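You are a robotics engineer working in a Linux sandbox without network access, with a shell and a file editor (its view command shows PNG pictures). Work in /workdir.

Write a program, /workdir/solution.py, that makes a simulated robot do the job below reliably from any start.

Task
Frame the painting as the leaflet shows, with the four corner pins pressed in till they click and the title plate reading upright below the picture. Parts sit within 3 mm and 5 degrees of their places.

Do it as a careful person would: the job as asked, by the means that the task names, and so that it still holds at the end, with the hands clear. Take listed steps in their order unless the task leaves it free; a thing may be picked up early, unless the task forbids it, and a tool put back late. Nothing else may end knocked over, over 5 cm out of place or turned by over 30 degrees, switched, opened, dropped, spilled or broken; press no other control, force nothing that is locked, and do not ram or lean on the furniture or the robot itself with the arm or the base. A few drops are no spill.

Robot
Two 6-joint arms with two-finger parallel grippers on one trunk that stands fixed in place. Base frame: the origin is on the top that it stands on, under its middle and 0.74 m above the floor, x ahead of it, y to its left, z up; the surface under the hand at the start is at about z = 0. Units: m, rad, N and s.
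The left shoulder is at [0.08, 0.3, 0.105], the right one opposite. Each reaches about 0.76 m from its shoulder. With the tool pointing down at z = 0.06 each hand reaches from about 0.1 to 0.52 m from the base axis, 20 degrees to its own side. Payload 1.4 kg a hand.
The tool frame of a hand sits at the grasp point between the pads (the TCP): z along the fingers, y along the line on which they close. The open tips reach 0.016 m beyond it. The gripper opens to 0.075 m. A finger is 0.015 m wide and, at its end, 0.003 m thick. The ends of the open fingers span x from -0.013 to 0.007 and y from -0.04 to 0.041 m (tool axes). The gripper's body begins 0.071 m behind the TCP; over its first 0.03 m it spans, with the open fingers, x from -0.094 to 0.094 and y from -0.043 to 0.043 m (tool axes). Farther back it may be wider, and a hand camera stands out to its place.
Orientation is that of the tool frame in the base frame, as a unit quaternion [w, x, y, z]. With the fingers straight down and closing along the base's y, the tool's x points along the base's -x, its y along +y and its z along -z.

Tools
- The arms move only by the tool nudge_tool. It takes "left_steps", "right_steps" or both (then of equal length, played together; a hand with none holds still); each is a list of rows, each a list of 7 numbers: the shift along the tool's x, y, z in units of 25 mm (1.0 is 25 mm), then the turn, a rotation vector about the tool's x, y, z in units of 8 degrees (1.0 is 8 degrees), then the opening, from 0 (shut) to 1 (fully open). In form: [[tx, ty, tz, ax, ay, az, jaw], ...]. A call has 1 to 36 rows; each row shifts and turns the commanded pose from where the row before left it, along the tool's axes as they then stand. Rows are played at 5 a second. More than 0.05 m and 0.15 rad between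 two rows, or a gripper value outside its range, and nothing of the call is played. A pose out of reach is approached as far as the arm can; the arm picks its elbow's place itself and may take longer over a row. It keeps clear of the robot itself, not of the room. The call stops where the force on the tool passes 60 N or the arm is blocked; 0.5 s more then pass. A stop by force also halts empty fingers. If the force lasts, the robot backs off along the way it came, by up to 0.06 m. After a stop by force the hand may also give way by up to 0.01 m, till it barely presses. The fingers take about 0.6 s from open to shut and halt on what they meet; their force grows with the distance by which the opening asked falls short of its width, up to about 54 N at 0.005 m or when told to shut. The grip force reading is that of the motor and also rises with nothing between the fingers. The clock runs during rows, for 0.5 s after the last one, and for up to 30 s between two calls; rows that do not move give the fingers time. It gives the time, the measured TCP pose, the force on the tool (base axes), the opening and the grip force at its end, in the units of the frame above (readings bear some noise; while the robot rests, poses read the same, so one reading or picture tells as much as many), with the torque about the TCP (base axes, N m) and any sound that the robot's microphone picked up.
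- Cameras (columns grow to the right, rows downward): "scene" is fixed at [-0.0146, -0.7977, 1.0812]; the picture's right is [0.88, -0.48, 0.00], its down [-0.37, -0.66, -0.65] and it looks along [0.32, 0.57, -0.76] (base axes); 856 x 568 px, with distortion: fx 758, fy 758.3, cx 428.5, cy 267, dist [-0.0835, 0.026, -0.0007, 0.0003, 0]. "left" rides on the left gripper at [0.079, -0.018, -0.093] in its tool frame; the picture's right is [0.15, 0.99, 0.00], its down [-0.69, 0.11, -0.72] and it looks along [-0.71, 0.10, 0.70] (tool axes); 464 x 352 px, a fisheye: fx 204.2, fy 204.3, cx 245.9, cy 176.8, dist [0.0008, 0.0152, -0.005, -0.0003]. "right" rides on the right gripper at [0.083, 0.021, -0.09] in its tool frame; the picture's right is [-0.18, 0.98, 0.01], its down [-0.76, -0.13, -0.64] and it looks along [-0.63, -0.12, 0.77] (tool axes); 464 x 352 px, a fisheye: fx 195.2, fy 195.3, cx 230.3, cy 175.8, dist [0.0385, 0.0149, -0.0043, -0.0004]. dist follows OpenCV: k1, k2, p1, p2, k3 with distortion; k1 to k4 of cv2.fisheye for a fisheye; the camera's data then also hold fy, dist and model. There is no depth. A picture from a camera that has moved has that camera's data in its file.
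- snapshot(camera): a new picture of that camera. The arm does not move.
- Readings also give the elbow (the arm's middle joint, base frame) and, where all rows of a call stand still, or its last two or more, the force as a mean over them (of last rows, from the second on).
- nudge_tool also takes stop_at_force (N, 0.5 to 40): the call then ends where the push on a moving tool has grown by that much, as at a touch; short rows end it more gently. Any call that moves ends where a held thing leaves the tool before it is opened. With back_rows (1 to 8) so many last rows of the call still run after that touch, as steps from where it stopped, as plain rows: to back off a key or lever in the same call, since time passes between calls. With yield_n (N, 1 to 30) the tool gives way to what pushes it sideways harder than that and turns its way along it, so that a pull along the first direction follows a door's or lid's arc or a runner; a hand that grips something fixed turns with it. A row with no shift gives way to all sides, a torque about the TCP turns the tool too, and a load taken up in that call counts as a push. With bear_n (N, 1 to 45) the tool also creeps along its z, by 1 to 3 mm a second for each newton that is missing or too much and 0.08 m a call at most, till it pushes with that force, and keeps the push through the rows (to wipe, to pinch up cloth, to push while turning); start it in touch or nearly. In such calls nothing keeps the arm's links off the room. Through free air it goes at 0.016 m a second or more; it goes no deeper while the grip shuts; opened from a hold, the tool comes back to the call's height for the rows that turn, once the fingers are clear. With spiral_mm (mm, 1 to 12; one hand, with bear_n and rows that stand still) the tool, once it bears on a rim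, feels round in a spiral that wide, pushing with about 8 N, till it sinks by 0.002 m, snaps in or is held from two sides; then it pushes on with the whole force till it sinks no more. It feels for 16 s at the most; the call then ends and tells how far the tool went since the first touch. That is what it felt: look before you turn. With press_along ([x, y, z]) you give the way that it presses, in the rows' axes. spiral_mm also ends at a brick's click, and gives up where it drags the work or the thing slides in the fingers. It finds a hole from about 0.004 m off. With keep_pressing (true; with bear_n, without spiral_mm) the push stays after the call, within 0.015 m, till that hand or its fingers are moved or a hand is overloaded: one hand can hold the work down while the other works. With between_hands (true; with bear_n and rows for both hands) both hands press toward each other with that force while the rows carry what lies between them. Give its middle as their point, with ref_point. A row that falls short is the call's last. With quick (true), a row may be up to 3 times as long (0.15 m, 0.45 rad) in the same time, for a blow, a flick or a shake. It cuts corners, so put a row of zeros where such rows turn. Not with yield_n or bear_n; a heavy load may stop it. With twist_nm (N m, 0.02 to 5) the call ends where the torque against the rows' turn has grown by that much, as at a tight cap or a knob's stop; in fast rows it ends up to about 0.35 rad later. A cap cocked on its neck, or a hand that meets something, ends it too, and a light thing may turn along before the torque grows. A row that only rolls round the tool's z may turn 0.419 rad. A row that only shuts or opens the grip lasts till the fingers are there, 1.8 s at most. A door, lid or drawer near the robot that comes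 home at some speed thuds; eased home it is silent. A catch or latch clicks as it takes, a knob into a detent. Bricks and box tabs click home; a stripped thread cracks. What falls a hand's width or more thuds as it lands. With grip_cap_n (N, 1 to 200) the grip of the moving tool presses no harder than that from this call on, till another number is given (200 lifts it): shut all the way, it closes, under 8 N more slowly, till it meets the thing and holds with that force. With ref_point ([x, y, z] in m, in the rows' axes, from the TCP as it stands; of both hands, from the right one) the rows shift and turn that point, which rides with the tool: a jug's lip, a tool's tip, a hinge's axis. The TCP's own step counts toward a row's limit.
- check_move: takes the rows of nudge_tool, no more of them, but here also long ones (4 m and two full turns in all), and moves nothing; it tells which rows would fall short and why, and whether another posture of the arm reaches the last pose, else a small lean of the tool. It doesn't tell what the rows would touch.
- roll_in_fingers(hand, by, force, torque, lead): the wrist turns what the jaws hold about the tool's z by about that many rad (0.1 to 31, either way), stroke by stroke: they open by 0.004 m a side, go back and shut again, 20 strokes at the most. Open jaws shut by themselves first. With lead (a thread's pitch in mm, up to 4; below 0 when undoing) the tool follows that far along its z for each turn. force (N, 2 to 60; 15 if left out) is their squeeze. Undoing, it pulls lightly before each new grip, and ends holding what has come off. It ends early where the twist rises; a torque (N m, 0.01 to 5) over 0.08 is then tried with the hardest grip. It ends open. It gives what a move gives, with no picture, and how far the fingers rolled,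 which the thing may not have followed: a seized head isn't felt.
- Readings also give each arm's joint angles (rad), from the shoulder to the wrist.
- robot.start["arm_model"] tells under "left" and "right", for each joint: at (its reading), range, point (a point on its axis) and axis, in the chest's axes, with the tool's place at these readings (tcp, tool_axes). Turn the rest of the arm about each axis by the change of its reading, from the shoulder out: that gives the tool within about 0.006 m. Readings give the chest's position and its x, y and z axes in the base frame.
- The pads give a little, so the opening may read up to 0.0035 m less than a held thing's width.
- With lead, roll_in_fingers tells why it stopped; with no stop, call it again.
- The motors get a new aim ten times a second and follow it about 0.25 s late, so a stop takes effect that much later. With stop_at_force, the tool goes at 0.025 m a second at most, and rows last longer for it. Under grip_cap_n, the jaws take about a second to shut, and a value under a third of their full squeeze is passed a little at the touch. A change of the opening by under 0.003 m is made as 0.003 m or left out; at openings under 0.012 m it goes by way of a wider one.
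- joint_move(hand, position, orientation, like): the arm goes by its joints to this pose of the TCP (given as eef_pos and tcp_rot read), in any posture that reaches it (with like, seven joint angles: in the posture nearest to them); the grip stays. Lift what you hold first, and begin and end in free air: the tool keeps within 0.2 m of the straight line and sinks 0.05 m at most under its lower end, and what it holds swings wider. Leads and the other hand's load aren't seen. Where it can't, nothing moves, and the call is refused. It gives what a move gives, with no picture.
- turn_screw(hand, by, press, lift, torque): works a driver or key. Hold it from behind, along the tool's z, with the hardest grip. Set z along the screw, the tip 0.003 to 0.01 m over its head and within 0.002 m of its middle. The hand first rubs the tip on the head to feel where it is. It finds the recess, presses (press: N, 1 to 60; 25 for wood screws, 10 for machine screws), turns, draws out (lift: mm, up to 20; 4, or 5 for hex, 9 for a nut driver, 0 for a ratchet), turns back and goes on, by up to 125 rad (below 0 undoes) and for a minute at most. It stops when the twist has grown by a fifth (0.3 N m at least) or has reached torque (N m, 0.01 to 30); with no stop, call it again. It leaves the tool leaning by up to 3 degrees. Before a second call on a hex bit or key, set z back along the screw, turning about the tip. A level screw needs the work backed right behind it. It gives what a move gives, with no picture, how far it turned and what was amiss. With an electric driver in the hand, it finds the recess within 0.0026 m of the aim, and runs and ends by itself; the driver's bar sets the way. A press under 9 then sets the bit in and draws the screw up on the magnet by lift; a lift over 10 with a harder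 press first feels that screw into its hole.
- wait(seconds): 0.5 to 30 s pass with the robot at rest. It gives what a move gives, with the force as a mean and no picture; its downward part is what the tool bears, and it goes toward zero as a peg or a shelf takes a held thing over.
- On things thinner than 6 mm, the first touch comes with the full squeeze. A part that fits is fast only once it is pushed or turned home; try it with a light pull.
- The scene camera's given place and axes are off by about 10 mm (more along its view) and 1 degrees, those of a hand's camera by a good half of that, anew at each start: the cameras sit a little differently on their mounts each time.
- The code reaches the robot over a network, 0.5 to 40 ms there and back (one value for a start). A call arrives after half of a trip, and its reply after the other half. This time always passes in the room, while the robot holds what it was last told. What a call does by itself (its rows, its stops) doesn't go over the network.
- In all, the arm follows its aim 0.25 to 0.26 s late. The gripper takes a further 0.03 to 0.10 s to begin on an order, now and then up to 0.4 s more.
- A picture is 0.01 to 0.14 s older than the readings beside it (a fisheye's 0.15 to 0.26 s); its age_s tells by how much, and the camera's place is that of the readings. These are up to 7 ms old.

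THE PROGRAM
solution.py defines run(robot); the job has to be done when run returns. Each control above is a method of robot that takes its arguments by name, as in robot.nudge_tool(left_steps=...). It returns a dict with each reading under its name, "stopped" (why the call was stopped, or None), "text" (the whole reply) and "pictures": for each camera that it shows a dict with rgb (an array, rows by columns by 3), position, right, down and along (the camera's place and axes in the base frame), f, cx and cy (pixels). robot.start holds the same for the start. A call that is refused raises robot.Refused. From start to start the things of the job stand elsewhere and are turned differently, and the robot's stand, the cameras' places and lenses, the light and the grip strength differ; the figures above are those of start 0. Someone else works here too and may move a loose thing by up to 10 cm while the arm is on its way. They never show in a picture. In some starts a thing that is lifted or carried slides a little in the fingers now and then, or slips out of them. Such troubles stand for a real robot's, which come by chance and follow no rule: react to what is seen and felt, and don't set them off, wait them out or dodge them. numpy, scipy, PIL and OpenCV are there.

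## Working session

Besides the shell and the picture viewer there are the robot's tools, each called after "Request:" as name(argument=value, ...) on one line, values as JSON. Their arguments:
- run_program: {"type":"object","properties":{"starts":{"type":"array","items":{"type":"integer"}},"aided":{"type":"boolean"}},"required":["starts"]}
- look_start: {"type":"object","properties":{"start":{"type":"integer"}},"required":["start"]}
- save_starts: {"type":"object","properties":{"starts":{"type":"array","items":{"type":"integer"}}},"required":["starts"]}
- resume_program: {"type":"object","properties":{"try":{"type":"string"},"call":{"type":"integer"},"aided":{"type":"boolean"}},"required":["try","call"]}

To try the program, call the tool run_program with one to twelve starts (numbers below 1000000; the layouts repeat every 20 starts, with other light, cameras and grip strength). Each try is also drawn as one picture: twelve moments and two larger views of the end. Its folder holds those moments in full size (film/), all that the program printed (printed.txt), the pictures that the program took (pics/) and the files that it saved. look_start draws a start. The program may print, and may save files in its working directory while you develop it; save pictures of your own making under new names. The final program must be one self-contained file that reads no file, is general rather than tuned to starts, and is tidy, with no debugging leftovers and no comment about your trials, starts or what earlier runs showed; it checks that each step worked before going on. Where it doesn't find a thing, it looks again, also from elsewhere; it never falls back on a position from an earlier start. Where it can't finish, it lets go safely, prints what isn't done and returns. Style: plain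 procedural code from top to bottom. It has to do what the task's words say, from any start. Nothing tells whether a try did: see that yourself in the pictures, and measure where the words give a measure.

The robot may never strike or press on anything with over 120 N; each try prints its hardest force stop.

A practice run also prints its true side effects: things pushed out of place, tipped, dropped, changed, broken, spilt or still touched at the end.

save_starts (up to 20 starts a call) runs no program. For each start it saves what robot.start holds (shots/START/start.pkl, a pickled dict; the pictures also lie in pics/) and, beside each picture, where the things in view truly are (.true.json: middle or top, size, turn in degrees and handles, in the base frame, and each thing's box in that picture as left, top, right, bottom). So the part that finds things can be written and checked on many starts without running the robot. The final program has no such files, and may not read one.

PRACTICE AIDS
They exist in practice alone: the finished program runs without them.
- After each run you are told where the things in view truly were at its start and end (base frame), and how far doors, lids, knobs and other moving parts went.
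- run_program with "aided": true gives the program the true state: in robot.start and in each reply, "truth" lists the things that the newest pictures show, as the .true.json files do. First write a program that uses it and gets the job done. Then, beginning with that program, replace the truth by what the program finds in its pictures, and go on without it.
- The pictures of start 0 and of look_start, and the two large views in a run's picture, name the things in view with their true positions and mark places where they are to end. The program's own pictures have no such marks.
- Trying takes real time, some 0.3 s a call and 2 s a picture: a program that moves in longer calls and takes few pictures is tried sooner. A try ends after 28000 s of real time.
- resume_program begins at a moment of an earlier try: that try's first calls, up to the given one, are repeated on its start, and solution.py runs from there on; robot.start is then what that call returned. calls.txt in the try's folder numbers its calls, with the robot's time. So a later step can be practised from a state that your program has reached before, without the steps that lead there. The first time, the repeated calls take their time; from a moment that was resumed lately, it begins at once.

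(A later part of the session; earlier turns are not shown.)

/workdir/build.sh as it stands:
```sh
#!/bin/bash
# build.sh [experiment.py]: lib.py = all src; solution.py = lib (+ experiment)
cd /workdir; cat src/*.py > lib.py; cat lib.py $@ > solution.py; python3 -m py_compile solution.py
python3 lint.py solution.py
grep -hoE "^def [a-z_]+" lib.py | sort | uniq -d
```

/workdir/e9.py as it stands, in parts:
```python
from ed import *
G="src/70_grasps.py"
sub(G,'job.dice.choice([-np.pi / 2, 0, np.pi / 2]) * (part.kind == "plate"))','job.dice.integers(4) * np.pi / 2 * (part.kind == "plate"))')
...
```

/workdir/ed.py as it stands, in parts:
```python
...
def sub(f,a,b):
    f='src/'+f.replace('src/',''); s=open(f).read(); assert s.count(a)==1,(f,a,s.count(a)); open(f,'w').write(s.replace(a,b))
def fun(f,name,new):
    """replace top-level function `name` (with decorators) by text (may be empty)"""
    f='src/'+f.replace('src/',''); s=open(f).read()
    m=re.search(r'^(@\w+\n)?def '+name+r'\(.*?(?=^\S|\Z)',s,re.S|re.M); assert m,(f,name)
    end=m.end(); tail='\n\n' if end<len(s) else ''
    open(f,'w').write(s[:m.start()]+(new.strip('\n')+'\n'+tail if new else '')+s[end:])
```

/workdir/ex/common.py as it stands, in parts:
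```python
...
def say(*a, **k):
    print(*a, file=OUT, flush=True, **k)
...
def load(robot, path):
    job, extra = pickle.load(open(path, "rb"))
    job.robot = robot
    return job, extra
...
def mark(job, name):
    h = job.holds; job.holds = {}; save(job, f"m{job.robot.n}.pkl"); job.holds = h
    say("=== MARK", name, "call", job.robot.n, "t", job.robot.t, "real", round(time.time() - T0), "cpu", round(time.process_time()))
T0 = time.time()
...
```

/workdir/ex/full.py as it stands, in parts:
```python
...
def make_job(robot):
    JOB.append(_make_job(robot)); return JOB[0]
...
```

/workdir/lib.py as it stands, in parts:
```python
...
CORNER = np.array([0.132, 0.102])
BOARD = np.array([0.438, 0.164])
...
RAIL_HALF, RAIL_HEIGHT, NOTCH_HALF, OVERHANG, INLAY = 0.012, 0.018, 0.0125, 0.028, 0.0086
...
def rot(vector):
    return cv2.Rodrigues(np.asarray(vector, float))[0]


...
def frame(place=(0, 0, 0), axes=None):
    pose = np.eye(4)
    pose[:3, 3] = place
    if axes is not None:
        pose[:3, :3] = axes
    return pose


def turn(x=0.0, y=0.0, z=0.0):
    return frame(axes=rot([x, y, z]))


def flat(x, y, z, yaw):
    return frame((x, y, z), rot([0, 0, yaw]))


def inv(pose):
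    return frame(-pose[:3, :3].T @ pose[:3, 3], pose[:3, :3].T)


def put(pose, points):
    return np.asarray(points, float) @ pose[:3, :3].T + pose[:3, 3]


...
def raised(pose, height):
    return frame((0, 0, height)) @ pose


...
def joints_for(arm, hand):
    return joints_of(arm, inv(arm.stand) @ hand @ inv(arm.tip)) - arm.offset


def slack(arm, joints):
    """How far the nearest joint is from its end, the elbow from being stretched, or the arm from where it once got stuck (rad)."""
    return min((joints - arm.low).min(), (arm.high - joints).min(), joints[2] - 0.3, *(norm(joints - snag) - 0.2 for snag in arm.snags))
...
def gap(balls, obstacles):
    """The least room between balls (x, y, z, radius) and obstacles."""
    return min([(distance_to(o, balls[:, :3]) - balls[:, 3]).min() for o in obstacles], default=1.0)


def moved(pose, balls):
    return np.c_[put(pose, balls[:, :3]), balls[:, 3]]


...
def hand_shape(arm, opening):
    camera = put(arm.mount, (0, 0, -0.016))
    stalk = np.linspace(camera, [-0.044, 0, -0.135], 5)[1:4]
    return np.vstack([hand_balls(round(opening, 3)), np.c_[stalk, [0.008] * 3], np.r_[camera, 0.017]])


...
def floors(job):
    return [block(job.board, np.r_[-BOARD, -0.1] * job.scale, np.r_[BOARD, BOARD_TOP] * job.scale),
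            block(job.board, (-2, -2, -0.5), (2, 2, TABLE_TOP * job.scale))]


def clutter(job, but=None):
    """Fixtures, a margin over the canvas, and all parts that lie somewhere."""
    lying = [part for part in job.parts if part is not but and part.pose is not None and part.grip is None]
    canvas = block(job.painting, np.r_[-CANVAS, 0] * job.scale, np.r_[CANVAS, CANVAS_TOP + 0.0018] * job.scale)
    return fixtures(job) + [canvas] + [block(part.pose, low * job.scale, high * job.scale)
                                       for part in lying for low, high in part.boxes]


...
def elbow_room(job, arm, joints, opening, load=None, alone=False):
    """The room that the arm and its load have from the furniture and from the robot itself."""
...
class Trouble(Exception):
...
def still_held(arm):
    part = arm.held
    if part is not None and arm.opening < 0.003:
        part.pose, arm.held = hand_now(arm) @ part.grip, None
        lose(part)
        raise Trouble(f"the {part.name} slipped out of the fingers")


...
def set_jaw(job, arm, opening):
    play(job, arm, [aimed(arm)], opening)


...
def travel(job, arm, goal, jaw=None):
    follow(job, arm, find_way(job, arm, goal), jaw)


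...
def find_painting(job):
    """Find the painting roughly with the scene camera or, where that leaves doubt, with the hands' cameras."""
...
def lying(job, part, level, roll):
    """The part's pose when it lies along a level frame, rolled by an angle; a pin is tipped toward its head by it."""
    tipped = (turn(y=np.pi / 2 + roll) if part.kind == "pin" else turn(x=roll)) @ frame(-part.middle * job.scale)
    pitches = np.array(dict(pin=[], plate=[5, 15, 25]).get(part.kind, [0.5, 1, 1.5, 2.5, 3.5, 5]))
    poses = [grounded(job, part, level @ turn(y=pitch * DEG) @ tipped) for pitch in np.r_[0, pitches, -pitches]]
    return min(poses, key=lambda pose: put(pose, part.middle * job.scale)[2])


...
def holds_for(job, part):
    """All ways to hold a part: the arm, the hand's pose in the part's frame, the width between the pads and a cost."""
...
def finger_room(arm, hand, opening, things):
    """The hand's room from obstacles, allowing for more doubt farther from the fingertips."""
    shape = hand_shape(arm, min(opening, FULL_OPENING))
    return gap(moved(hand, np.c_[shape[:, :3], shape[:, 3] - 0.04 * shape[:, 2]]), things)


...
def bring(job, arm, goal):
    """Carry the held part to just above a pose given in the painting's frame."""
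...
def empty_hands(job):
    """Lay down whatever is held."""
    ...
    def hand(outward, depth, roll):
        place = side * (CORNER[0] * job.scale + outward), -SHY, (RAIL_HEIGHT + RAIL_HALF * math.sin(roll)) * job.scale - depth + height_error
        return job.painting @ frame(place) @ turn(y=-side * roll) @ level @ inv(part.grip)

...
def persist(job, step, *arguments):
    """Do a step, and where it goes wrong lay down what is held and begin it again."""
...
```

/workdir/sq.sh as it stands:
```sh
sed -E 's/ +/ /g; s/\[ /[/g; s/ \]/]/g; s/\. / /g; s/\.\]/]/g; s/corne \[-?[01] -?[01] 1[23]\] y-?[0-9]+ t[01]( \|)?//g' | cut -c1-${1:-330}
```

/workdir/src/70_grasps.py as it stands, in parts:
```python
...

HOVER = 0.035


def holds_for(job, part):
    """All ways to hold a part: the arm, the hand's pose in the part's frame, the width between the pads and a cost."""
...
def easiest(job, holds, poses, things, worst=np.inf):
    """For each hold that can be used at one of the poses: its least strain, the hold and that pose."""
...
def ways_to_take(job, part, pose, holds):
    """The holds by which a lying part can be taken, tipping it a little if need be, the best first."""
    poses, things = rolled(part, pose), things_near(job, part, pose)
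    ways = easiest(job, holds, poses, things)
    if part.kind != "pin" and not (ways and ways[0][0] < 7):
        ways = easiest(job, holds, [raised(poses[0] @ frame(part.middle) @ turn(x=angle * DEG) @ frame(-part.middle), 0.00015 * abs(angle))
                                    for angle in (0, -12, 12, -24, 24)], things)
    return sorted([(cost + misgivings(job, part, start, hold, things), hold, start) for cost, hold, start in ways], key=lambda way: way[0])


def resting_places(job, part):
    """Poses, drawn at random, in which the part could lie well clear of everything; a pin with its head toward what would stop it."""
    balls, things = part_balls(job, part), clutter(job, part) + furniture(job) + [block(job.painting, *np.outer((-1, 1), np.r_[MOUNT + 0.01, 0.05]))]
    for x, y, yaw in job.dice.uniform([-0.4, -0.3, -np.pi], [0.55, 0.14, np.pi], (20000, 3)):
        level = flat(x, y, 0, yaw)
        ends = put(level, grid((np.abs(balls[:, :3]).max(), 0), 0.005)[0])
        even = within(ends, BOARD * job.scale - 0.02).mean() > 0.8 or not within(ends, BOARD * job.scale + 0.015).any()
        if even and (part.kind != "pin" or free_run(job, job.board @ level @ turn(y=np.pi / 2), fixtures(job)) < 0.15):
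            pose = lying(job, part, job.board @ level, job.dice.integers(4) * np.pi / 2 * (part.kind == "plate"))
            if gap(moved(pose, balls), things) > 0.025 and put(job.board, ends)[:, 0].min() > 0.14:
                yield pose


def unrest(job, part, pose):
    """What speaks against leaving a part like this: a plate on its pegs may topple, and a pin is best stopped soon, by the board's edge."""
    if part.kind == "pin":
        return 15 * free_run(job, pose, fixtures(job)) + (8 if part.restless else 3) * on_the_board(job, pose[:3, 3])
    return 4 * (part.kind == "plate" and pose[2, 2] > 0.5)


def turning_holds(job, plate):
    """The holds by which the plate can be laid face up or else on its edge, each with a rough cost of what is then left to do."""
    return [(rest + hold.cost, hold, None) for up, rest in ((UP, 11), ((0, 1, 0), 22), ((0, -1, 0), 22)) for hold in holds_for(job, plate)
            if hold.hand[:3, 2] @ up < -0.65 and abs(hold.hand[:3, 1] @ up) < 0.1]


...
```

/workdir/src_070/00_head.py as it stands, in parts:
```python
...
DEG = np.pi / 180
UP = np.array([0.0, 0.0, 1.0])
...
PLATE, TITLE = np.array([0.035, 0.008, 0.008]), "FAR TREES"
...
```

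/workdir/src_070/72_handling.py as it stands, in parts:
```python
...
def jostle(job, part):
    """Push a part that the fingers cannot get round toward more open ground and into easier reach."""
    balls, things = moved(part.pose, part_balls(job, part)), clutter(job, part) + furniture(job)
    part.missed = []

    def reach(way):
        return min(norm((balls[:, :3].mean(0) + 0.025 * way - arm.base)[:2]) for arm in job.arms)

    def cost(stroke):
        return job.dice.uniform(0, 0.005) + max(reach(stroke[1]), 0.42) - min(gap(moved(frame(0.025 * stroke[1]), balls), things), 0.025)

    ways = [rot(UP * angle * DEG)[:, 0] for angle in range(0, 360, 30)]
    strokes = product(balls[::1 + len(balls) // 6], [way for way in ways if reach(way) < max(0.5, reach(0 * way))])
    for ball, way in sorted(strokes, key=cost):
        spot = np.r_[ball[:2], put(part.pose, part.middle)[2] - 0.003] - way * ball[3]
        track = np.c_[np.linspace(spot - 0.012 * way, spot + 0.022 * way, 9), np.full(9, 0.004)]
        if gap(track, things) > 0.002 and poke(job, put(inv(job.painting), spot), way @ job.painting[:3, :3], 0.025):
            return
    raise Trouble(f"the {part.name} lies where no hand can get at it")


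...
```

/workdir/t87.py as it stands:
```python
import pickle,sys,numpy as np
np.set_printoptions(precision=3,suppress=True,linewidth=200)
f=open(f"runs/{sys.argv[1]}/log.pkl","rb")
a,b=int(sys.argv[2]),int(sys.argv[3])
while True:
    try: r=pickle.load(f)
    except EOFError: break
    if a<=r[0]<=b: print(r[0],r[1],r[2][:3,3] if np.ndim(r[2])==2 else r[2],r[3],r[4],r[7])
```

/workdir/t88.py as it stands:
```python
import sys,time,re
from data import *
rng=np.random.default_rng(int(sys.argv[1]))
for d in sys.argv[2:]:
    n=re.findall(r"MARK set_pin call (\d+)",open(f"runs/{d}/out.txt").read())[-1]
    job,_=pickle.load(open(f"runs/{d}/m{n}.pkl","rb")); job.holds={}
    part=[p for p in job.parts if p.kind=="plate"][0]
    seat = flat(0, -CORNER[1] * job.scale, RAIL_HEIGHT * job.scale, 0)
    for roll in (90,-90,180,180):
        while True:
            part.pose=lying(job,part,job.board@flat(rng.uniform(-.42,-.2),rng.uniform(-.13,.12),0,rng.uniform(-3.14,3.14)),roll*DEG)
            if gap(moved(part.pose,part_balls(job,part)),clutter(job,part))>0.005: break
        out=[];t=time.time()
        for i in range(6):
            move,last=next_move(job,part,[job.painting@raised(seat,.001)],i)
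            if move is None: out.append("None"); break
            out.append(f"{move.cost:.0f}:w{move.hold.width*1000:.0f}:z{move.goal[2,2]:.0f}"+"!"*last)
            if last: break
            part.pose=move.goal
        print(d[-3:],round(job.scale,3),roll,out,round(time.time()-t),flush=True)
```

```bash
cd /workdir && kill -- -$(cat /tmp/bash_jobs.1000/e40c82a856e9/pid); cat src/00_head.py; cat > t89.py <<'E'
import sys,time,re
from data import *
job,_=pickle.load(open("runs/070_start219/m920.pkl","rb")); job.holds={}
part=[p for p in job.parts if p.kind=="plate"][0]
for roll in (180,90,0):
  pose=lying(job,part,job.board@flat(-.28,0,0,0),roll*DEG)
  R={}
  for h in holds_for(job,part):
    H=pose@h.hand
    if h.arm is job.arms[0] and h.width>.05 and H[2,2]<-.5 and H[2,2]>-.85:
        R[(round(math.degrees(math.acos(-H[2,2]))),round(H[2,0],1),round((H[2,3]-put(pose,UP*PLATE[2]/2)[2])*1000,1))]=round(finger_room(h.arm,H,h.width,floors(job))*1000,1)
  print(roll,sorted(R.items()))
E
python3 t89.py | sed 's/np.float64//g; s/[()]//g'
```

```text
"""Frame the painting: long rails, short rails, four corner pins, then the title plate."""
import math
from functools import lru_cache
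from itertools import product
from types import SimpleNamespace

import cv2
import numpy as np
from scipy.spatial.distance import cdist
from scipy.spatial.transform import Rotation

DEG = np.pi / 180
UP = np.array([0.0, 0.0, 1.0])
DOWN = np.diag([-1.0, 1.0, -1.0, 1.0])
FULL_OPENING = 0.075


# The kit's sizes at scale 1 (m); the scale is measured. Heights count from the top of the painting's mount.
KIT = [("long rail", "long", 2), ("short rail", "short", 2), ("title plate", "plate", 1), ("corner pin", "pin", 4)]
CANVAS = np.array([0.119, 0.089])
CANVAS_TOP = 0.0038
MOUNT = np.array([0.142, 0.112])
CORNER = np.array([0.132, 0.102])
BOARD = np.array([0.438, 0.164])
BOARD_TOP, TABLE_TOP = -0.009, -0.013
HOLE_RADIUS = 0.0035
SIGNS = [(-1, -1), (1, -1), (1, 1), (-1, 1)]
RAIL_HALF, RAIL_HEIGHT, NOTCH_HALF, OVERHANG, INLAY = 0.012, 0.018, 0.0125, 0.028, 0.0086
HEAD = [(0.0081, 0.0), (0.0081, 0.0098), (0.0063, 0.0129)]
SHAFT = [(0.0026, 0.0), (0.0026, -0.0212), (0.0015, -0.0224)]
PLATE, TITLE = np.array([0.035, 0.008, 0.008]), "FAR TREES"
PEG, PEG_PLACE, PEG_HOLE = [(0.0022, 0.0), (0.0022, -0.008), (0.0015, -0.009)], 0.024, 0.0027
FIXTURES = [((-0.142, -0.112, -0.02), (0.142, 0.112, 0.0)), ((-0.119, -0.089, -0.02), (0.119, 0.089, CANVAS_TOP)),
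            ((-0.424, -0.012, -0.02), (-0.35, 0.012, 0.005)), ((0.3585, -0.115, -0.02), (0.3875, 0.115, 0.02))]
HOLDER_HOLES = np.array([(0.373, y, 0.0195) for y in (-0.09, -0.03, 0.03, 0.09)])
# A finger's sections: distance behind the tip, near and far edge along the hand's x, thickness.
FINGERTIP_AS_SEEN = [(0.001, 0.0062, -0.0047, 0.0026), (0.031, 0.007, -0.029, 0.0076)]
FINGER_SECTIONS = [(0.0, 0.005, -0.005, 0.003), (0.003, 0.007, -0.008, 0.003), (0.008, 0.007, -0.012, 0.005),
                   (0.014, 0.007, -0.017, 0.006), (0.022, 0.007, -0.023, 0.008), (0.034, 0.007, -0.033, 0.012),
                   (0.05, 0.007, -0.05, 0.019), (0.07, 0.007, -0.085, 0.025), (0.085, 0.007, -0.093, 0.025)]
180 [36, -0.6, -3.2, -1.7, 36, -0.6, -1.6, -0.0, 36, -0.6, 0.0, 1.6, 36, 0.6, -3.2, -0.3, 36, 0.6, -1.6, 1.3, 36, 0.6, 0.0, 3.0, 45, -0.7, -2.8, -7.7, 45, -0.7, -1.4, -6.3, 45, -0.7, 0.0, -4.9, 45, 0.7, -2.8, -9.4, 45, 0.7, -1.4, -8.0, 45, 0.7, 0.0, -6.6, 54, -0.8, -2.4, -31.0, 54, -0.8, -1.2, -29.8, 54, -0.8, 0.0, -28.6, 54, 0.8, -2.4, -27.5, 54, 0.8, -1.2, -26.3, 54, 0.8, 0.0, -25.1]
90 [36, -0.6, -3.2, 2.3, 36, -0.6, -1.6, 4.0, 36, -0.6, 0.0, 5.6, 36, 0.6, -3.2, 3.7, 36, 0.6, -1.6, 5.3, 36, 0.6, 0.0, 7.0, 45, -0.7, -2.8, -3.7, 45, -0.7, -1.4, -2.3, 45, -0.7, 0.0, -0.9, 45, 0.7, -2.8, -5.4, 45, 0.7, -1.4, -4.0, 45, 0.7, 0.0, -2.6, 54, -0.8, -2.4, -27.0, 54, -0.8, -1.2, -25.8, 54, -0.8, 0.0, -24.6, 54, 0.8, -2.4, -23.5, 54, 0.8, -1.2, -22.3, 54, 0.8, 0.0, -21.1]
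0 [36, -0.6, -3.2, 7.3, 36, -0.6, -1.6, 9.0, 36, -0.6, -0.0, 10.6, 36, 0.6, -3.2, 8.7, 36, 0.6, -1.6, 10.3, 36, 0.6, -0.0, 12.0, 45, -0.7, -2.8, 1.3, 45, -0.7, -1.4, 2.7, 45, -0.7, -0.0, 4.1, 45, 0.7, -2.8, -0.4, 45, 0.7, -1.4, 1.0, 45, 0.7, -0.0, 2.4, 54, -0.8, -2.4, -22.0, 54, -0.8, -1.2, -20.8, 54, -0.8, -0.0, -19.6, 54, 0.8, -2.4, -18.5, 54, 0.8, -1.2, -17.3, 54, 0.8, -0.0, -16.1]
```

```bash
cd /workdir && cat > e10.py <<'E'
from ed import *
G="src/70_grasps.py"
sub(G,'HOVER = 0.035\n','HOVER = 0.035\n# The plate can be left on its pegs, on pegs and edge, on its edge, about to drop onto its edge, or on its face.\nPLATE_ROLLS = np.array([0, 54, -54, 90, -90, 108, -108, 180]) * DEG\n')
sub(G,'job.dice.integers(4) * np.pi / 2 * (part.kind == "plate"))','job.dice.choice(PLATE_ROLLS) * (part.kind == "plate"))')
fun(G,'turning_holds','''def turning_holds(job, plate):
    """The holds by which the plate can be laid down turned, each with a rough cost of what is then left to do."""
    return [(8 + 6 * abs(roll) + hold.cost, hold, None) for roll, hold in product(PLATE_ROLLS[:-1], holds_for(job, plate))
            if (turn(x=roll) @ hold.hand)[2, 2] < -0.79 and abs((turn(x=roll) @ hold.hand)[2, 1]) < 0.1]
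''')
sub(G,'pose[2, 2] > 0.5)','pose[2, 2] > 0.9)')
sub(G,'''        ways = easiest(job, holds, [raised(poses[0] @ frame(part.middle) @ turn(x=angle * DEG) @ frame(-part.middle), 0.00015 * abs(angle))
                                    for angle in (0, -12, 12, -24, 24)], things)
''','''        tipped = [raised(poses[0] @ frame(part.middle) @ turn(x=angle * DEG) @ frame(-part.middle), 0.00015 * abs(angle)) for angle in (-12, 12, -24, 24)]
        ways += easiest(job, [hold for hold in holds if abs(hold.hand[0, 1]) < 0.5], tipped, things)
''')
H="src/72_handling.py"
sub(H,'''    ways = [rot(UP * angle * DEG)[:, 0] for angle in range(0, 360, 30)]
    strokes = product(balls[::1 + len(balls) // 6], [way for way in ways if reach(way) < max(0.5, reach(0 * way))])
''','''    def toward_the_brink(way):
        return way @ job.board[:3, 0] < 0 and put(inv(job.board), balls[:, :3].mean(0) + 0.06 * way)[0] < -BOARD[0]

    ways = [rot(UP * angle * DEG)[:, 0] for angle in range(0, 360, 30)]
    ways = [way for way in ways if reach(way) < max(0.5, reach(0 * way)) and not toward_the_brink(way)]
    strokes = product(balls[::1 + len(balls) // 6], ways)
''')
E
python3 e10.py && ./build.sh ex/common.py ex/full.py; (timeout 500 python3 t88.py 1 070_start219 070_start220 069_start215 > o1.txt &  timeout 500 python3 t88.py 2 069_start211 070_start216 070_start221 > o2.txt; wait); cat o1.txt o2.txt
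```

```text
219 1.0 90 ['9:w70:z1', '6:w70:z1!'] 7
219 1.0 -90 ['15:w70:z1', '9:w70:z1', '3:w16:z1!'] 14
219 1.0 180 ['22:w70:z-0', '9:w70:z1', '6:w70:z1!'] 19
219 1.0 180 ['22:w70:z-0', '15:w70:z1', '8:w70:z1', '6:w70:z1!'] 40
220 0.953 90 ['10:w67:z1', '7:w67:z1!'] 7
220 0.953 -90 ['9:w67:z1', '6:w67:z1!'] 6
220 0.953 180 ['22:w67:z-0', '10:w67:z1', '7:w67:z1!'] 29
220 0.953 180 ['28:w15:z-1', '22:w67:z-0', '9:w67:z1', '6:w67:z1!'] 37
215 0.966 90 ['9:w68:z1', '6:w68:z1!'] 7
215 0.966 -90 ['11:w8:z1', '6:w68:z1!'] 6
215 0.966 180 ['21:w68:z-0', '9:w68:z1', '6:w68:z1!'] 22
215 0.966 180 ['22:w68:z-0', '11:w8:z1', '6:w68:z1!'] 16
211 0.997 90 ['16:w70:z1', '9:w70:z1', '6:w70:z1!'] 12
211 0.997 -90 ['8:w70:z1', '6:w70:z1!'] 7
211 0.997 180 ['27:w16:z-1', '22:w70:z-0', '10:w70:z1', '7:w70:z1!'] 36
211 0.997 180 ['22:w70:z-0', '11:w70:z1', '8:w70:z1!'] 13
216 0.986 90 ['12:w69:z1', '8:w69:z1!'] 6
216 0.986 -90 ['9:w69:z1', '6:w69:z1!'] 7
216 0.986 180 ['22:w69:z-0', '9:w69:z1', '6:w69:z1!'] 22
216 0.986 180 ['22:w69:z-0', '12:w8:z1', '7:w69:z1!'] 14
221 0.939 90 ['14:w66:z1', '11:w66:z1!'] 13
221 0.939 -90 ['9:w66:z1', '6:w66:z1!'] 7
221 0.939 180 ['22:w66:z-0', '9:w66:z1', '6:w66:z1!'] 30
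221 0.939 180 ['22:w66:z-0', '9:w66:z1', '6:w66:z1!'] 32
```

```bash
cd /workdir && cat ex/full.py ex/p7.py && cat > ex/p9.py <<'E'


def main(robot):
    job = make_job(robot)
    find_painting(job)
    persist(job, calibrate)
    persist(job, survey)
    part = next(p for p in job.parts if p.kind == "plate")
    seat = flat(0, -CORNER[1] * job.scale, RAIL_HEIGHT * job.scale, 0)
    rng = np.random.default_rng(int(job.scale * 1e4))
    for k in range(4):
        arm, goal = persist(job, fetch, [part], lambda part: [raised(seat, 0.001)])
        try:
            bring(job, arm, raised(goal, 0.01))
            if k == 3: break
            for _ in range(2000):
                h = job.board @ flat(rng.uniform(-.32, -.24), rng.uniform(-.1, .0), rng.uniform(.03, .06), rng.uniform(-3.14, 3.14)) @ turn(x=rng.choice([-1, 1]) * rng.uniform(1.5, 2.2)) @ inv(part.grip)
                j = joints_for(arm, h)
                if slack(arm, j) > .08 and gap(moved(h, hand_shape(arm, .075)), floors(job) + clutter(job)) > .01 and elbow_room(job, arm, j, .075) > .02 and gap(np.c_[[put(h, part.grip[:3, 3]) * [1, 1, 0]], [.03]], clutter(job)) > 0: break
            else: say("no pose"); break
            travel(job, arm, j)
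            set_jaw(job, arm, 0.075); arm.opening = 0
            still_held(arm)
        except Trouble as t:
            say("dropped", t)
    empty_hands(job)
E
./build.sh ex/common.py ex/p9.py
```

```text
_make_job = make_job
JOB = []
def make_job(robot):
    JOB.append(_make_job(robot)); return JOB[0]
def main(robot):
    whole(robot)
    truth(JOB[0], "END", ("rail", "pin", "plate"))
CALL = 543
def main(robot):
    job, _ = load(robot, "/workdir/runs/054_start28/m543.pkl"); renew(job)
    job.parts = [p for p in job.parts if p.pose is None or p.pose[0, 3] > 0]
    persist(job, set_pin, sorted(SIGNS)[1])
    persist(job, set_pin, sorted(SIGNS)[3])
    persist(job, set_plate)
```

Request:
run_program(starts=[219,220,208], aided=true)

```text
start 219: the program ran to its end; ended at 392 s after 162 calls; force stops 0; side effects: none; picture: runs/071_start219/film.png
truly, at the start (base frame, m): drilled frame rail middle [0.216, 0.16, 0.008], turned -174.0 degrees; long frame rail middle [0.351, 0.268, 0.008], turned 5.0 degrees; short frame rail middle [0.462, -0.272, 0.008], turned 89.0 degrees; short frame rail middle [0.497, -0.441, 0.008], turned -174.0 degrees; title plate middle [0.319, 0.374, 0.007], turned -118.0 degrees; corner pin middle [0.175, -0.148, 0.007], turned -120.0 degrees; corner pin middle [0.318, -0.23, 0.007], turned 157.0 degrees; corner pin middle [0.171, -0.463, 0.007], turned 125.0 degrees; corner pin middle [0.413, -0.212, 0.007], turned -25.0 degrees; framing board middle [0.309, -0.033, 0.012], turned -86.0 degrees; mounted painting middle [0.309, -0.033, 0.005], turned -86.0 degrees; framing leaflet middle [0.572, -0.015, 0.122], turned -86.0 degrees
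truly, at the end (base frame, m): drilled frame rail middle [0.216, 0.16, 0.008], turned -174.0 degrees; long frame rail middle [0.351, 0.268, 0.008], turned 5.0 degrees; short frame rail middle [0.462, -0.272, 0.008], turned 89.0 degrees; short frame rail middle [0.497, -0.441, 0.008], turned -174.0 degrees; title plate middle [0.386, 0.362, 0.007], turned 80.0 degrees; corner pin middle [0.187, -0.137, 0.007], turned -32.0 degrees; corner pin middle [0.431, -0.267, 0.007], turned 70.0 degrees; corner pin middle [0.183, -0.47, 0.007], turned 39.0 degrees; corner pin middle [0.375, -0.187, 0.007], turned 61.0 degrees; framing board middle [0.309, -0.033, 0.012], turned -86.0 degrees; mounted painting middle [0.309, -0.033, 0.005], turned -86.0 degrees; framing leaflet middle [0.572, -0.015, 0.122], turned -86.0 degrees

start 220: the program ran to its end; ended at 899 s after 363 calls; force stops 0; side effects: none; picture: runs/071_start220/film.png
truly, at the start (base frame, m): drilled frame rail middle [0.42, 0.222, 0.012], turned -166.0 degrees; long frame rail middle [0.326, 0.291, 0.012], turned 3.0 degrees; short frame rail middle [0.409, -0.163, 0.012], turned -178.0 degrees; short frame rail middle [0.238, -0.249, 0.012], turned -175.0 degrees; title plate middle [0.517, 0.222, 0.011], turned -162.0 degrees; corner pin middle [0.615, -0.215, 0.008], turned 178.0 degrees; corner pin middle [0.332, -0.391, 0.008], turned -36.0 degrees; corner pin middle [0.561, -0.347, 0.012], turned -5.0 degrees; corner pin middle [0.474, -0.374, 0.008], turned 55.0 degrees; mounted painting middle [0.403, 0.046, 0.01], turned -88.0 degrees; framing board middle [0.403, 0.045, 0.016], turned -88.0 degrees; framing leaflet middle [0.672, 0.054, 0.132], turned -89.0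 degrees
truly, at the end (base frame, m): drilled frame rail middle [0.42, 0.222, 0.012], turned -166.0 degrees; long frame rail middle [0.326, 0.291, 0.012], turned 3.0 degrees; short frame rail middle [0.409, -0.163, 0.012], turned -178.0 degrees; short frame rail middle [0.238, -0.249, 0.012], turned -175.0 degrees; title plate middle [0.161, -0.077, 0.008], turned -102.0 degrees; corner pin middle [0.615, -0.215, 0.008], turned 178.0 degrees; corner pin middle [0.332, -0.391, 0.008], turned -36.0 degrees; corner pin middle [0.561, -0.347, 0.012], turned -5.0 degrees; corner pin middle [0.474, -0.374, 0.008], turned 55.0 degrees; framing board middle [0.403, 0.045, 0.016], turned -88.0 degrees; mounted painting middle [0.403, 0.046, 0.01], turned -88.0 degrees

start 208: the program ran to its end; ended at 219 s after 88 calls; force stops 0; side effects: none; picture: runs/071_start208/film.png
truly, at the start (base frame, m): drilled frame rail middle [0.438, 0.261, 0.007], turned 166.0 degrees; long frame rail middle [0.42, 0.204, 0.007], turned 174.0 degrees; short frame rail middle [0.379, -0.212, 0.007], turned 174.0 degrees; short frame rail middle [0.404, -0.303, 0.007], turned -177.0 degrees; title plate middle [0.505, 0.346, 0.006], turned 128.0 degrees; corner pin middle [0.278, -0.393, 0.006], turned 31.0 degrees; corner pin middle [0.445, -0.172, 0.006], turned 91.0 degrees; corner pin middle [0.207, -0.231, 0.003], turned 48.0 degrees; corner pin middle [0.413, -0.416, 0.006], turned 110.0 degrees; framing board middle [0.399, -0.009, 0.011], turned -96.0 degrees; mounted painting middle [0.399, -0.009, 0.005], turned -96.0 degrees; framing leaflet middle [0.661, -0.035, 0.119], turned -96.0 degrees
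truly, at the end (base frame, m): drilled frame rail middle [0.438, 0.261, 0.007], turned 166.0 degrees; long frame rail middle [0.42, 0.204, 0.007], turned 174.0 degrees; short frame rail middle [0.379, -0.212, 0.007], turned 174.0 degrees; short frame rail middle [0.404, -0.303, 0.007], turned -177.0 degrees; title plate middle [0.23, 0.323, 0.003], turned -106.0 degrees; corner pin middle [0.268, -0.376, 0.006], turned 31.0 degrees; corner pin middle [0.242, -0.177, 0.006], turned 91.0 degrees; corner pin middle [0.207, -0.231, 0.003], turned 48.0 degrees; corner pin middle [0.413, -0.416, 0.006], turned 110.0 degrees; mounted painting middle [0.399, -0.009, 0.005], turned -96.0 degrees; framing board middle [0.399, -0.009, 0.011], turned -96.0 degrees
```

```bash
cd /workdir && for d in runs/071*; do echo == $d; sed -E 's/title plate//; s/ down .* opening/ opening/; s/(score [0-9.]+) .*cost/\1 cost/; s/(opening [0-9.]+ [0-9.]+).*/\1/; s/real.*//; s/(poke [a-z]+).*/\1/' $d/out.txt | bash sq.sh 100 | tr '\n' ';' | sed 's/=== MARK/\n/g'; echo; done
```

```text
== runs/071_start208
calibrated 20 0.9333 [0.4 0.5 0.6 0.5 0.6 0.6] [True, True];
 calibrate call 43 t 83.4 ;
 survey call 65 t 142.3 ;plan [-0.365 0.071 -0.001] (4.3, True);take left score 0.87 cost 4.3 [0.07 -0.1 -0.99]; opening 0.014 0.0149;
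 fetch call 77 t 186.8 ; in hand 0.88 [1.11 0.35 0.09] [-0.01 0.79 0.31] 0.014;no pose; ! 81 {'left hand out of reach, approached as far as the arm can': 'row 5 (row 5: joint 4 at its end; in hand 0.9 [0.23 0.13 0.18] [-0.04 0.26 0.35] 0.014;
== runs/071_start219
calibrated 20 1.0012 [0.7 0.6 0.6 0.5 0.7 0.6] [True, True];
 calibrate call 43 t 81.8 ;
 survey call 66 t 151.1 ;plan [-0.407 0.037 -0.001] (15.3, False);take left score 0.72 cost 15.3 [-0.39 0.22 -0.9]; opening 0.0687 0.0701; in hand 0.82 [-1.78 -0.17 -0.41] [-0 -3.34 0.05] 0.0687;plan [-0.382 0.109 -0.003] (14.1, False);take left score 0.95 cost 14.1 [0.01 0.01 -1]; opening 0.069 0.0701; in hand 0.74 [0.64 0.12 0.53] [0.04 1.75 -0.33] 0.069;plan [-0.347 0.125 -0.003] (14.2, False);take left score 0.97 cost 14.2 [0.01 -0 -1]; opening 0.069 0.0701; in hand 0.72 [-1.44 0.26 0.55] [0.09 2.74 -0.41] 0.069;plan [-0.379 0.099 -0.003] (8.6, False);take left score 0.68 cost 8.6 [0.38 -0.45 -0.81]; opening 0.069 0.0701; in hand 0.9 [-0.46 0 1.2] [-0.06 -0.58 0.32] 0.069;plan [-0.381 0.094 -0] (1.5, True);take left score 0.86 cost 1.5 [0.12 0.03 -0.99]; opening 0.015 0.016;
 fetch call 152 t 352.4 ; in hand 0.89 [-0.84 -0.23 0.41] [0 -0.63 -0.06] 0.015;no pose; in hand 0.84 [-0.9 -0.23 0.96] [-0.03 -0.56 -0.19] 0.015;
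== runs/071_start220
calibrated 20 0.9524 [0.5 0.8 0.6 0.5 0.6 0.6] [True, True];
 calibrate call 43 t 83.8 ;
 survey call 65 t 142.6 ;plan [-0.174 0.118 -0.001] (17.0, False);take left score 0.86 cost 17.0 [0.04 -0.17 -0.98]; opening 0.0655 0.0667; in hand 0.66 [-0.83 0.18 -0.02] [-0.13 0.9 0.44] 0.0655;plan [-0.33 0.077 -0.001] (7.4, False);take left score 0.95 cost 7.4 [0.15 -0.23 -0.96]; opening 0.0655 0.0667; in hand 0.93 [0.43 0.21 -0.12] [-0.01 -0.12 -0.18] 0.0655;plan [-0.387 -0.201 -0.006] (4.4, True);take left score 0.97 cost 4.4 [0.39 -0.18 -0.9]; ! 109 {'left hand out of reach, approached as far as the arm can': "row 3 (row 3: the arm would mee; ! 110 {'left hand out of reach, approached as far as the arm can': "row 1 (row 1: the arm would mee; ! 111 {'left hand out of reach, approached as far as the arm can': "row 1 (row 1: the arm would mee; ! 112 {'left hand out of reach, approached as far as the arm can': "row 1 (row 1: the arm would mee; ! 113 {'left hand out of reach, approached as far as the arm can': "row 1 (row 1: the arm would mee; ! 114 {'left hand out of reach, approached as far as the arm can': "row 1 (row 1: the arm would mee; ! 115 {'left hand out of reach, approached as far as the arm can': "row 1 (row 1: the arm would mee; opening 0.0 0.0667;plan [-0.387 -0.201 -0.006] (6.1, True);take left score 0.96 cost 6.1 [0.4 -0.19 -0.9]; ! 124 {'left hand out of reach, approached as far as the arm can': "row 2 (row 2: the arm would mee; ! 125 {'left hand out of reach, approached as far as the arm can': "row 1 (row 1: the arm would mee; ! 126 {'left hand out of reach, approached as far as the arm can': "row 1 (row 1: the arm would mee; ! 127 {'left hand out of reach, approached as far as the arm can': "row 1 (row 1: the arm would mee; ! 128 {'left hand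 out of reach, approached as far as the arm can': "row 1 (row 1: the arm would mee; ! 129 {'left hand out of reach, approached as far as the arm can': "row 1 (row 1: the arm would mee; ! 130 {'left hand out of reach, approached as far as the arm can': "row 1 (row 1: the arm would mee; opening 0.0 0.0667;plan [-0.387 -0.201 -0.006] (7.5, True);take left score 1.02 cost 7.5 [0.27 -0.12 -0.96]; opening 0.0655 0.0667;
 fetch call 144 t 321.3 ; in hand 0.7 [0.53 -0 -1.15] [-0.1 -0.3 0.51] 0.0655;dropped the slipped out of the fingers;plan [-0.334 -0.142 -0.001] (24.4, False);take left score 0.86 cost 24.4 [-0.41 0.17 -0.89]; opening 0.0655 0.0667; in hand 0.87 [-1.34 0.19 0.22] [-0.05 -1.04 0.08] 0.0655;plan [-0.386 -0.109 -0.001] (14.9, False);take left score 0.82 cost 14.9 [-0.27 0.12 -0.95]; opening 0.0655 0.0667; in hand 0.95 [0.61 0.34 0.26] [-0.09 1.51 0.4] 0.0655;plan [-0.083 -0.194 -0.006] (8.8, False);take left score 1.01 cost 8.8 [0.31 0.32 -0.89]; opening 0.0655 0.0667; in hand 0.84 [-0.88 0.18 1.44] [-0.03 -4.18 0.09] 0.0655;plan [-0.027 -0.21 -0.003] (1.6, True);take left score 0.77 cost 1.6 [0.08 -0.14 -0.99]; opening 0.0135 0.0152; ! 217 {} stopped in row 4 (left hand): the held thing left the tool; the commanded pose is now the ;
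 fetch call 217 t 516.4 ;dropped the slipped out of the fingers;plan [-0.029 -0.209 -0.005] (23.2, False);take left score 0.94 cost 23.2 [-0.35 -0.21 -0.91]; opening 0.0655 0.0667; in hand 0.45 [1.86 0.16 -0.05] [-0.13 0.79 0.45] 0.0655;plan [-0.318 -0.107 -0.001] (7.8, False);take left score 0.87 cost 7.8 [-0.12 0.08 -0.99]; opening 0.0658 0.0667; in hand 0.92 [0.94 0.23 0.46] [-0.04 0.07 0.09] 0.0658;plan [-0.309 -0.105 -0.003] (5.3, True);take left score 0.91 cost 5.3 [-0.19 -0.25 -0.95]; opening 0.0655 0.0667;
 fetch call 295 t 731.8 ; in hand 0.84 [0.28 0.25 -0.58] [-0.09 -4.23 0.43] 0.0655;dropped the slipped out of the fingers;plan [-0.286 -0.018 -0.002] (15.7, False);take left score 0.8 cost 15.7 [0.01 -0.01 -1]; opening 0.0655 0.0667; in hand 0.93 [-0.56 0.21 -0.05] [0.05 0.69 -0.28] 0.0655;plan [0.204 -0.222 -0.006] (8.7, False);take right score 0.92 cost 8.7 [0.01 0.31 -0.95]; opening 0.0655 0.0667; in hand 0.84 [-0.97 0.01 -1.09] [-0.23 2.72 0.79] 0.0655;plan [0.509 -0.191 -0.004] (1.8, True);take right score 1.0 cost 1.8 [0.07 -0.15 -0.99]; opening 0.0147 0.0152;
 fetch call 353 t 871.4 ; in hand 0.76 [-0.95 -0.22 -0.66] [-0.01 -2.43 -0.3] 0.0145; in hand 0.9 [0.15 0.01 0.31] [-0.02 1.13 -0.23] 0.0145;
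```

```bash
cd /workdir && grep -h "would mee" runs/071_start220/out.txt | head -2 | cut -c1-400; python3 t87.py 071_start220 106 111; python3 t87.py 071_start220 138 143; grep -c "would mee" runs/06[6-9]*/out.txt runs/07*/out.txt | grep -v ":0"; grep -h "joint 4 at" runs/071_start208/out.txt | cut -c1-300; cat src/10_geometry.py | sed -n '75,175p'
```

```text
   ! 109 {'left hand out of reach, approached as far as the arm can': "row 3 (row 3: the arm would meet the robot's body; short by 0.004 m and 0.0 rad)"} None
   ! 110 {'left hand out of reach, approached as far as the arm can': "row 1 (row 1: the arm would meet the robot's body; short by 0.004 m and 0.0 rad)"} None
106 left [ 1.409 -0.238  2.223 -1.837 -0.417  1.319] [ 1.414 -0.239  2.231 -1.846 -0.41   1.311] [0.7  1.35 0.44] ['take', 'hover', 'travel', 'follow']
108 left [ 1.411 -0.238  2.226 -1.84  -0.415  1.316] [ 1.414 -0.239  2.231 -1.846 -0.41   1.311] [0.67 1.87 0.62] ['persist', 'fetch', 'take', 'set_jaw']
109 left [ 1.408 -0.227  2.252 -1.881 -0.412  1.316] [ 1.408 -0.227  2.252 -1.881 -0.412  1.316] [-0.4 -0.3  2.1] ['fetch', 'take', 'lower', 'glide']
110 left [ 1.408 -0.227  2.252 -1.883 -0.412  1.316] [ 1.408 -0.227  2.252 -1.883 -0.412  1.316] [-0.4  0.8  2.1] ['fetch', 'take', 'lower', 'glide']
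111 left [ 1.408 -0.227  2.252 -1.883 -0.412  1.316] [ 1.408 -0.227  2.252 -1.883 -0.412  1.316] [-0.6  0.7  1. ] ['take', 'lower', 'steer', 'shift']
138 left [ 0.822 -0.362  2.123 -1.846 -0.276 -1.197] [ 0.824 -0.361  2.121 -1.853 -0.271 -1.194] [1.88 0.59 0.39] ['persist', 'fetch', 'take', 'set_jaw']
139 left [ 0.795 -0.354  2.194 -1.926 -0.262 -1.167] [ 0.806 -0.354  2.188 -1.916 -0.271 -1.187] [0.37 1.41 1.15] ['fetch', 'take', 'lower', 'glide']
140 left [ 0.787 -0.336  2.238 -1.998 -0.248 -1.144] [ 0.787 -0.333  2.233 -1.996 -0.262 -1.157] [-0.8   0.7   1.69] ['fetch', 'take', 'lower', 'glide']
141 left [ 0.8   -0.328  2.257 -2.022 -0.25  -1.158] [ 0.803 -0.323  2.256 -2.021 -0.262 -1.159] [ 0.57 -0.4   1.15] ['take', 'lower', 'steer', 'shift']
142 left [ 0.8   -0.325  2.255 -2.023 -0.25  -1.158] [ 0.803 -0.321  2.254 -2.021 -0.262 -1.159] [-0.73 -1.8  -0.1 ] ['take', 'lower', 'steer', 'shift']
143 left [ 0.8   -0.325  2.255 -2.023 -0.25  -1.158] [ 0.799 -0.321  2.254 -2.021 -0.259 -1.157] [-0.16  0.09  0.29] ['persist', 'fetch', 'take', 'set_jaw']
runs/068_start209/out.txt:6
runs/071_start220/out.txt:14
   ! 81 {'left hand out of reach, approached as far as the arm can': 'row 5 (row 5: joint 4 at its end (1 is at the shoulder); short by 0.007 m and 0.0 rad)'} None
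        radius = np.hypot(x, y) + 1e-12
        angle = np.arctan2(radius, z)
        a = np.minimum(angle * angle, 2.5)
        gain = angle * (1 + a * (k[0] + a * (k[1] + a * (k[2] + a * k[3])))) / radius
        u, v = x * gain, y * gain
    else:
        x, y = x / np.maximum(z, 1e-3), y / np.maximum(z, 1e-3)
        a = np.minimum(x * x + y * y, 1.5)
        gain = 1 + a * (k[0] + a * (k[1] + a * k[4]))
        u = x * gain + 2 * k[2] * x * y + k[3] * (a + 2 * x * x)
        v = y * gain + k[2] * (a + 2 * y * y) + 2 * k[3] * x * y
    return np.stack([picture["cx"] + picture["f"] * u, picture["cy"] + picture["fy"] * v], -1)


def rays(picture, pixels):
    """Unit directions of pixels in the camera's frame."""
    pixels = np.asarray(pixels, float)
    lens = np.array([[picture["f"], 0, picture["cx"]], [0, picture["fy"], picture["cy"]], [0, 0, 1]])
    undistort = cv2.fisheye.undistortPoints if picture["model"] == "fisheye" else cv2.undistortPoints
    plain = undistort(pixels.reshape(-1, 1, 2), lens, np.asarray(picture["dist"], float)).reshape(-1, 2)
    return unit(np.c_[plain, np.ones(len(plain))]).reshape(pixels.shape[:-1] + (3,))


# ---------------------------------------------------------------- arm kinematics
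# Joints here are: swing, shoulder, elbow, wrist pitch, wrist side tilt and roll.

USED_JOINTS = [0, 1, 3, 4, 5, 6]


def make_arm(start, name):
    """Link lengths and joint ranges of one arm, from the robot's own model."""
    model = start["arm_model"][name]
    point = np.array(model["point"])[USED_JOINTS] + start["chest position"]
    axis = np.array(model["axis"])[USED_JOINTS]
    tool = frame(np.add(model["tcp"], start["chest position"]), np.array(model["tool_axes"]).T)
    wrist = point[4] + axis[4] * ((point[5] - point[4]) @ axis[4])
    ahead = np.cross(axis[1], UP)
    hand_ahead = axis[4] * np.sign(axis[4] @ ahead)
    hand_up = np.cross(hand_ahead, axis[1])
    arm = SimpleNamespace(
        name=name, side=np.sign(point[0][1]), base=np.r_[point[0][:2], point[1][2]],
        shoulder=(point[1] - point[0]) @ ahead, upper=norm(point[2] - point[1]), fore=norm(point[3] - point[2]),
        drop=np.array([(wrist - point[3]) @ hand_ahead, 0, (wrist - point[3]) @ hand_up]),
        wrist=put(inv(tool), wrist), offset=np.zeros(6), stand=frame(), tip=frame((0, 0, 0.0155)), mount=None, tips_seen=None,
        aim=read_pose(start, name), jaw=start[name + "_opening"], held=None, cast=np.ones(3), snags=[])
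    arm.sense = np.sign([axis[0][2], 1, axis[2] @ axis[1], axis[3] @ axis[1], axis[4] @ hand_ahead, -axis[5] @ tool[:3, 2]])
    arm.zero = joints_of(arm, tool) - arm.sense * np.array(model["at"])[USED_JOINTS]
    arm.low, arm.high = arm.zero + np.sort(arm.sense * np.array(model["range"])[USED_JOINTS].T, axis=0)
    return arm


def read_pose(reply, name):
    w, x, y, z = reply[name + "_tcp_rot"]
    return frame(reply[name + "_eef_pos"], Rotation.from_quat([x, y, z, w]).as_matrix())


def joints_of(arm, tool):
    """Joint angles for a pose of the TCP; the elbow is straight where the pose is too far off."""
    x, y, z = put(tool, arm.wrist) - arm.base
    swing = math.atan2(y, x)
    axes = rot([0, 0, -swing]) @ tool[:3, :3] @ DOWN[:3, :3]
    pitch = math.atan2(axes[0, 2], axes[2, 2])
    side = -math.asin(min(1.0, max(-1.0, axes[1, 2])))
    roll = math.atan2(axes[1, 0], axes[1, 1])
    out, _, up = np.array([math.hypot(x, y) - arm.shoulder, 0, z]) - rot([0, pitch, 0]) @ arm.drop
    bend = (out ** 2 + up ** 2 - arm.upper ** 2 - arm.fore ** 2) / (2 * arm.upper * arm.fore)
    elbow = math.acos(min(1.0, max(-1.0, bend)))
    shoulder = math.atan2(out, up) - math.atan2(arm.fore * math.sin(elbow), arm.upper + arm.fore * math.cos(elbow))
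    return np.array([swing, shoulder, elbow, pitch - shoulder - elbow, side, roll])


def links_of(arm, joints):
    """Shoulder, elbow, wrist pitch joint and wrist centre."""
    swing, shoulder, elbow, wrist = joints[:4]
    steps = [[arm.shoulder, 0, 0], [arm.upper * math.sin(shoulder), 0, arm.upper * math.cos(shoulder)],
             [arm.fore * math.sin(shoulder + elbow), 0, arm.fore * math.cos(shoulder + elbow)],
             rot([0, shoulder + elbow + wrist, 0]) @ arm.drop]
    return np.cumsum(steps, axis=0) @ rot([0, 0, swing]).T + arm.base


def tool_of(arm, joints):
    axes = (rot([0, 0, joints[0]]) @ rot([0, joints[1] + joints[2] + joints[3], 0])
            @ rot([joints[4], 0, 0]) @ rot([0, 0, joints[5]]) @ DOWN[:3, :3])
    return frame(links_of(arm, joints)[3] - axes @ arm.wrist, axes)


def hand_of(arm, joints):
    """Where the fingertips truly are when the motors read these joints."""
    return arm.stand @ tool_of(arm, joints + arm.offset) @ arm.tip


def joints_for(arm, hand):
    return joints_of(arm, inv(arm.stand) @ hand @ inv(arm.tip)) - arm.offset


def slack(arm, joints):
    """How far the nearest joint is from its end, the elbow from being stretched, or the arm from where it once got stuck (rad)."""
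    return min((joints - arm.low).min(), (arm.high - joints).min(), joints[2] - 0.3, *(norm(joints - snag) - 0.2 for snag in arm.snags))
```

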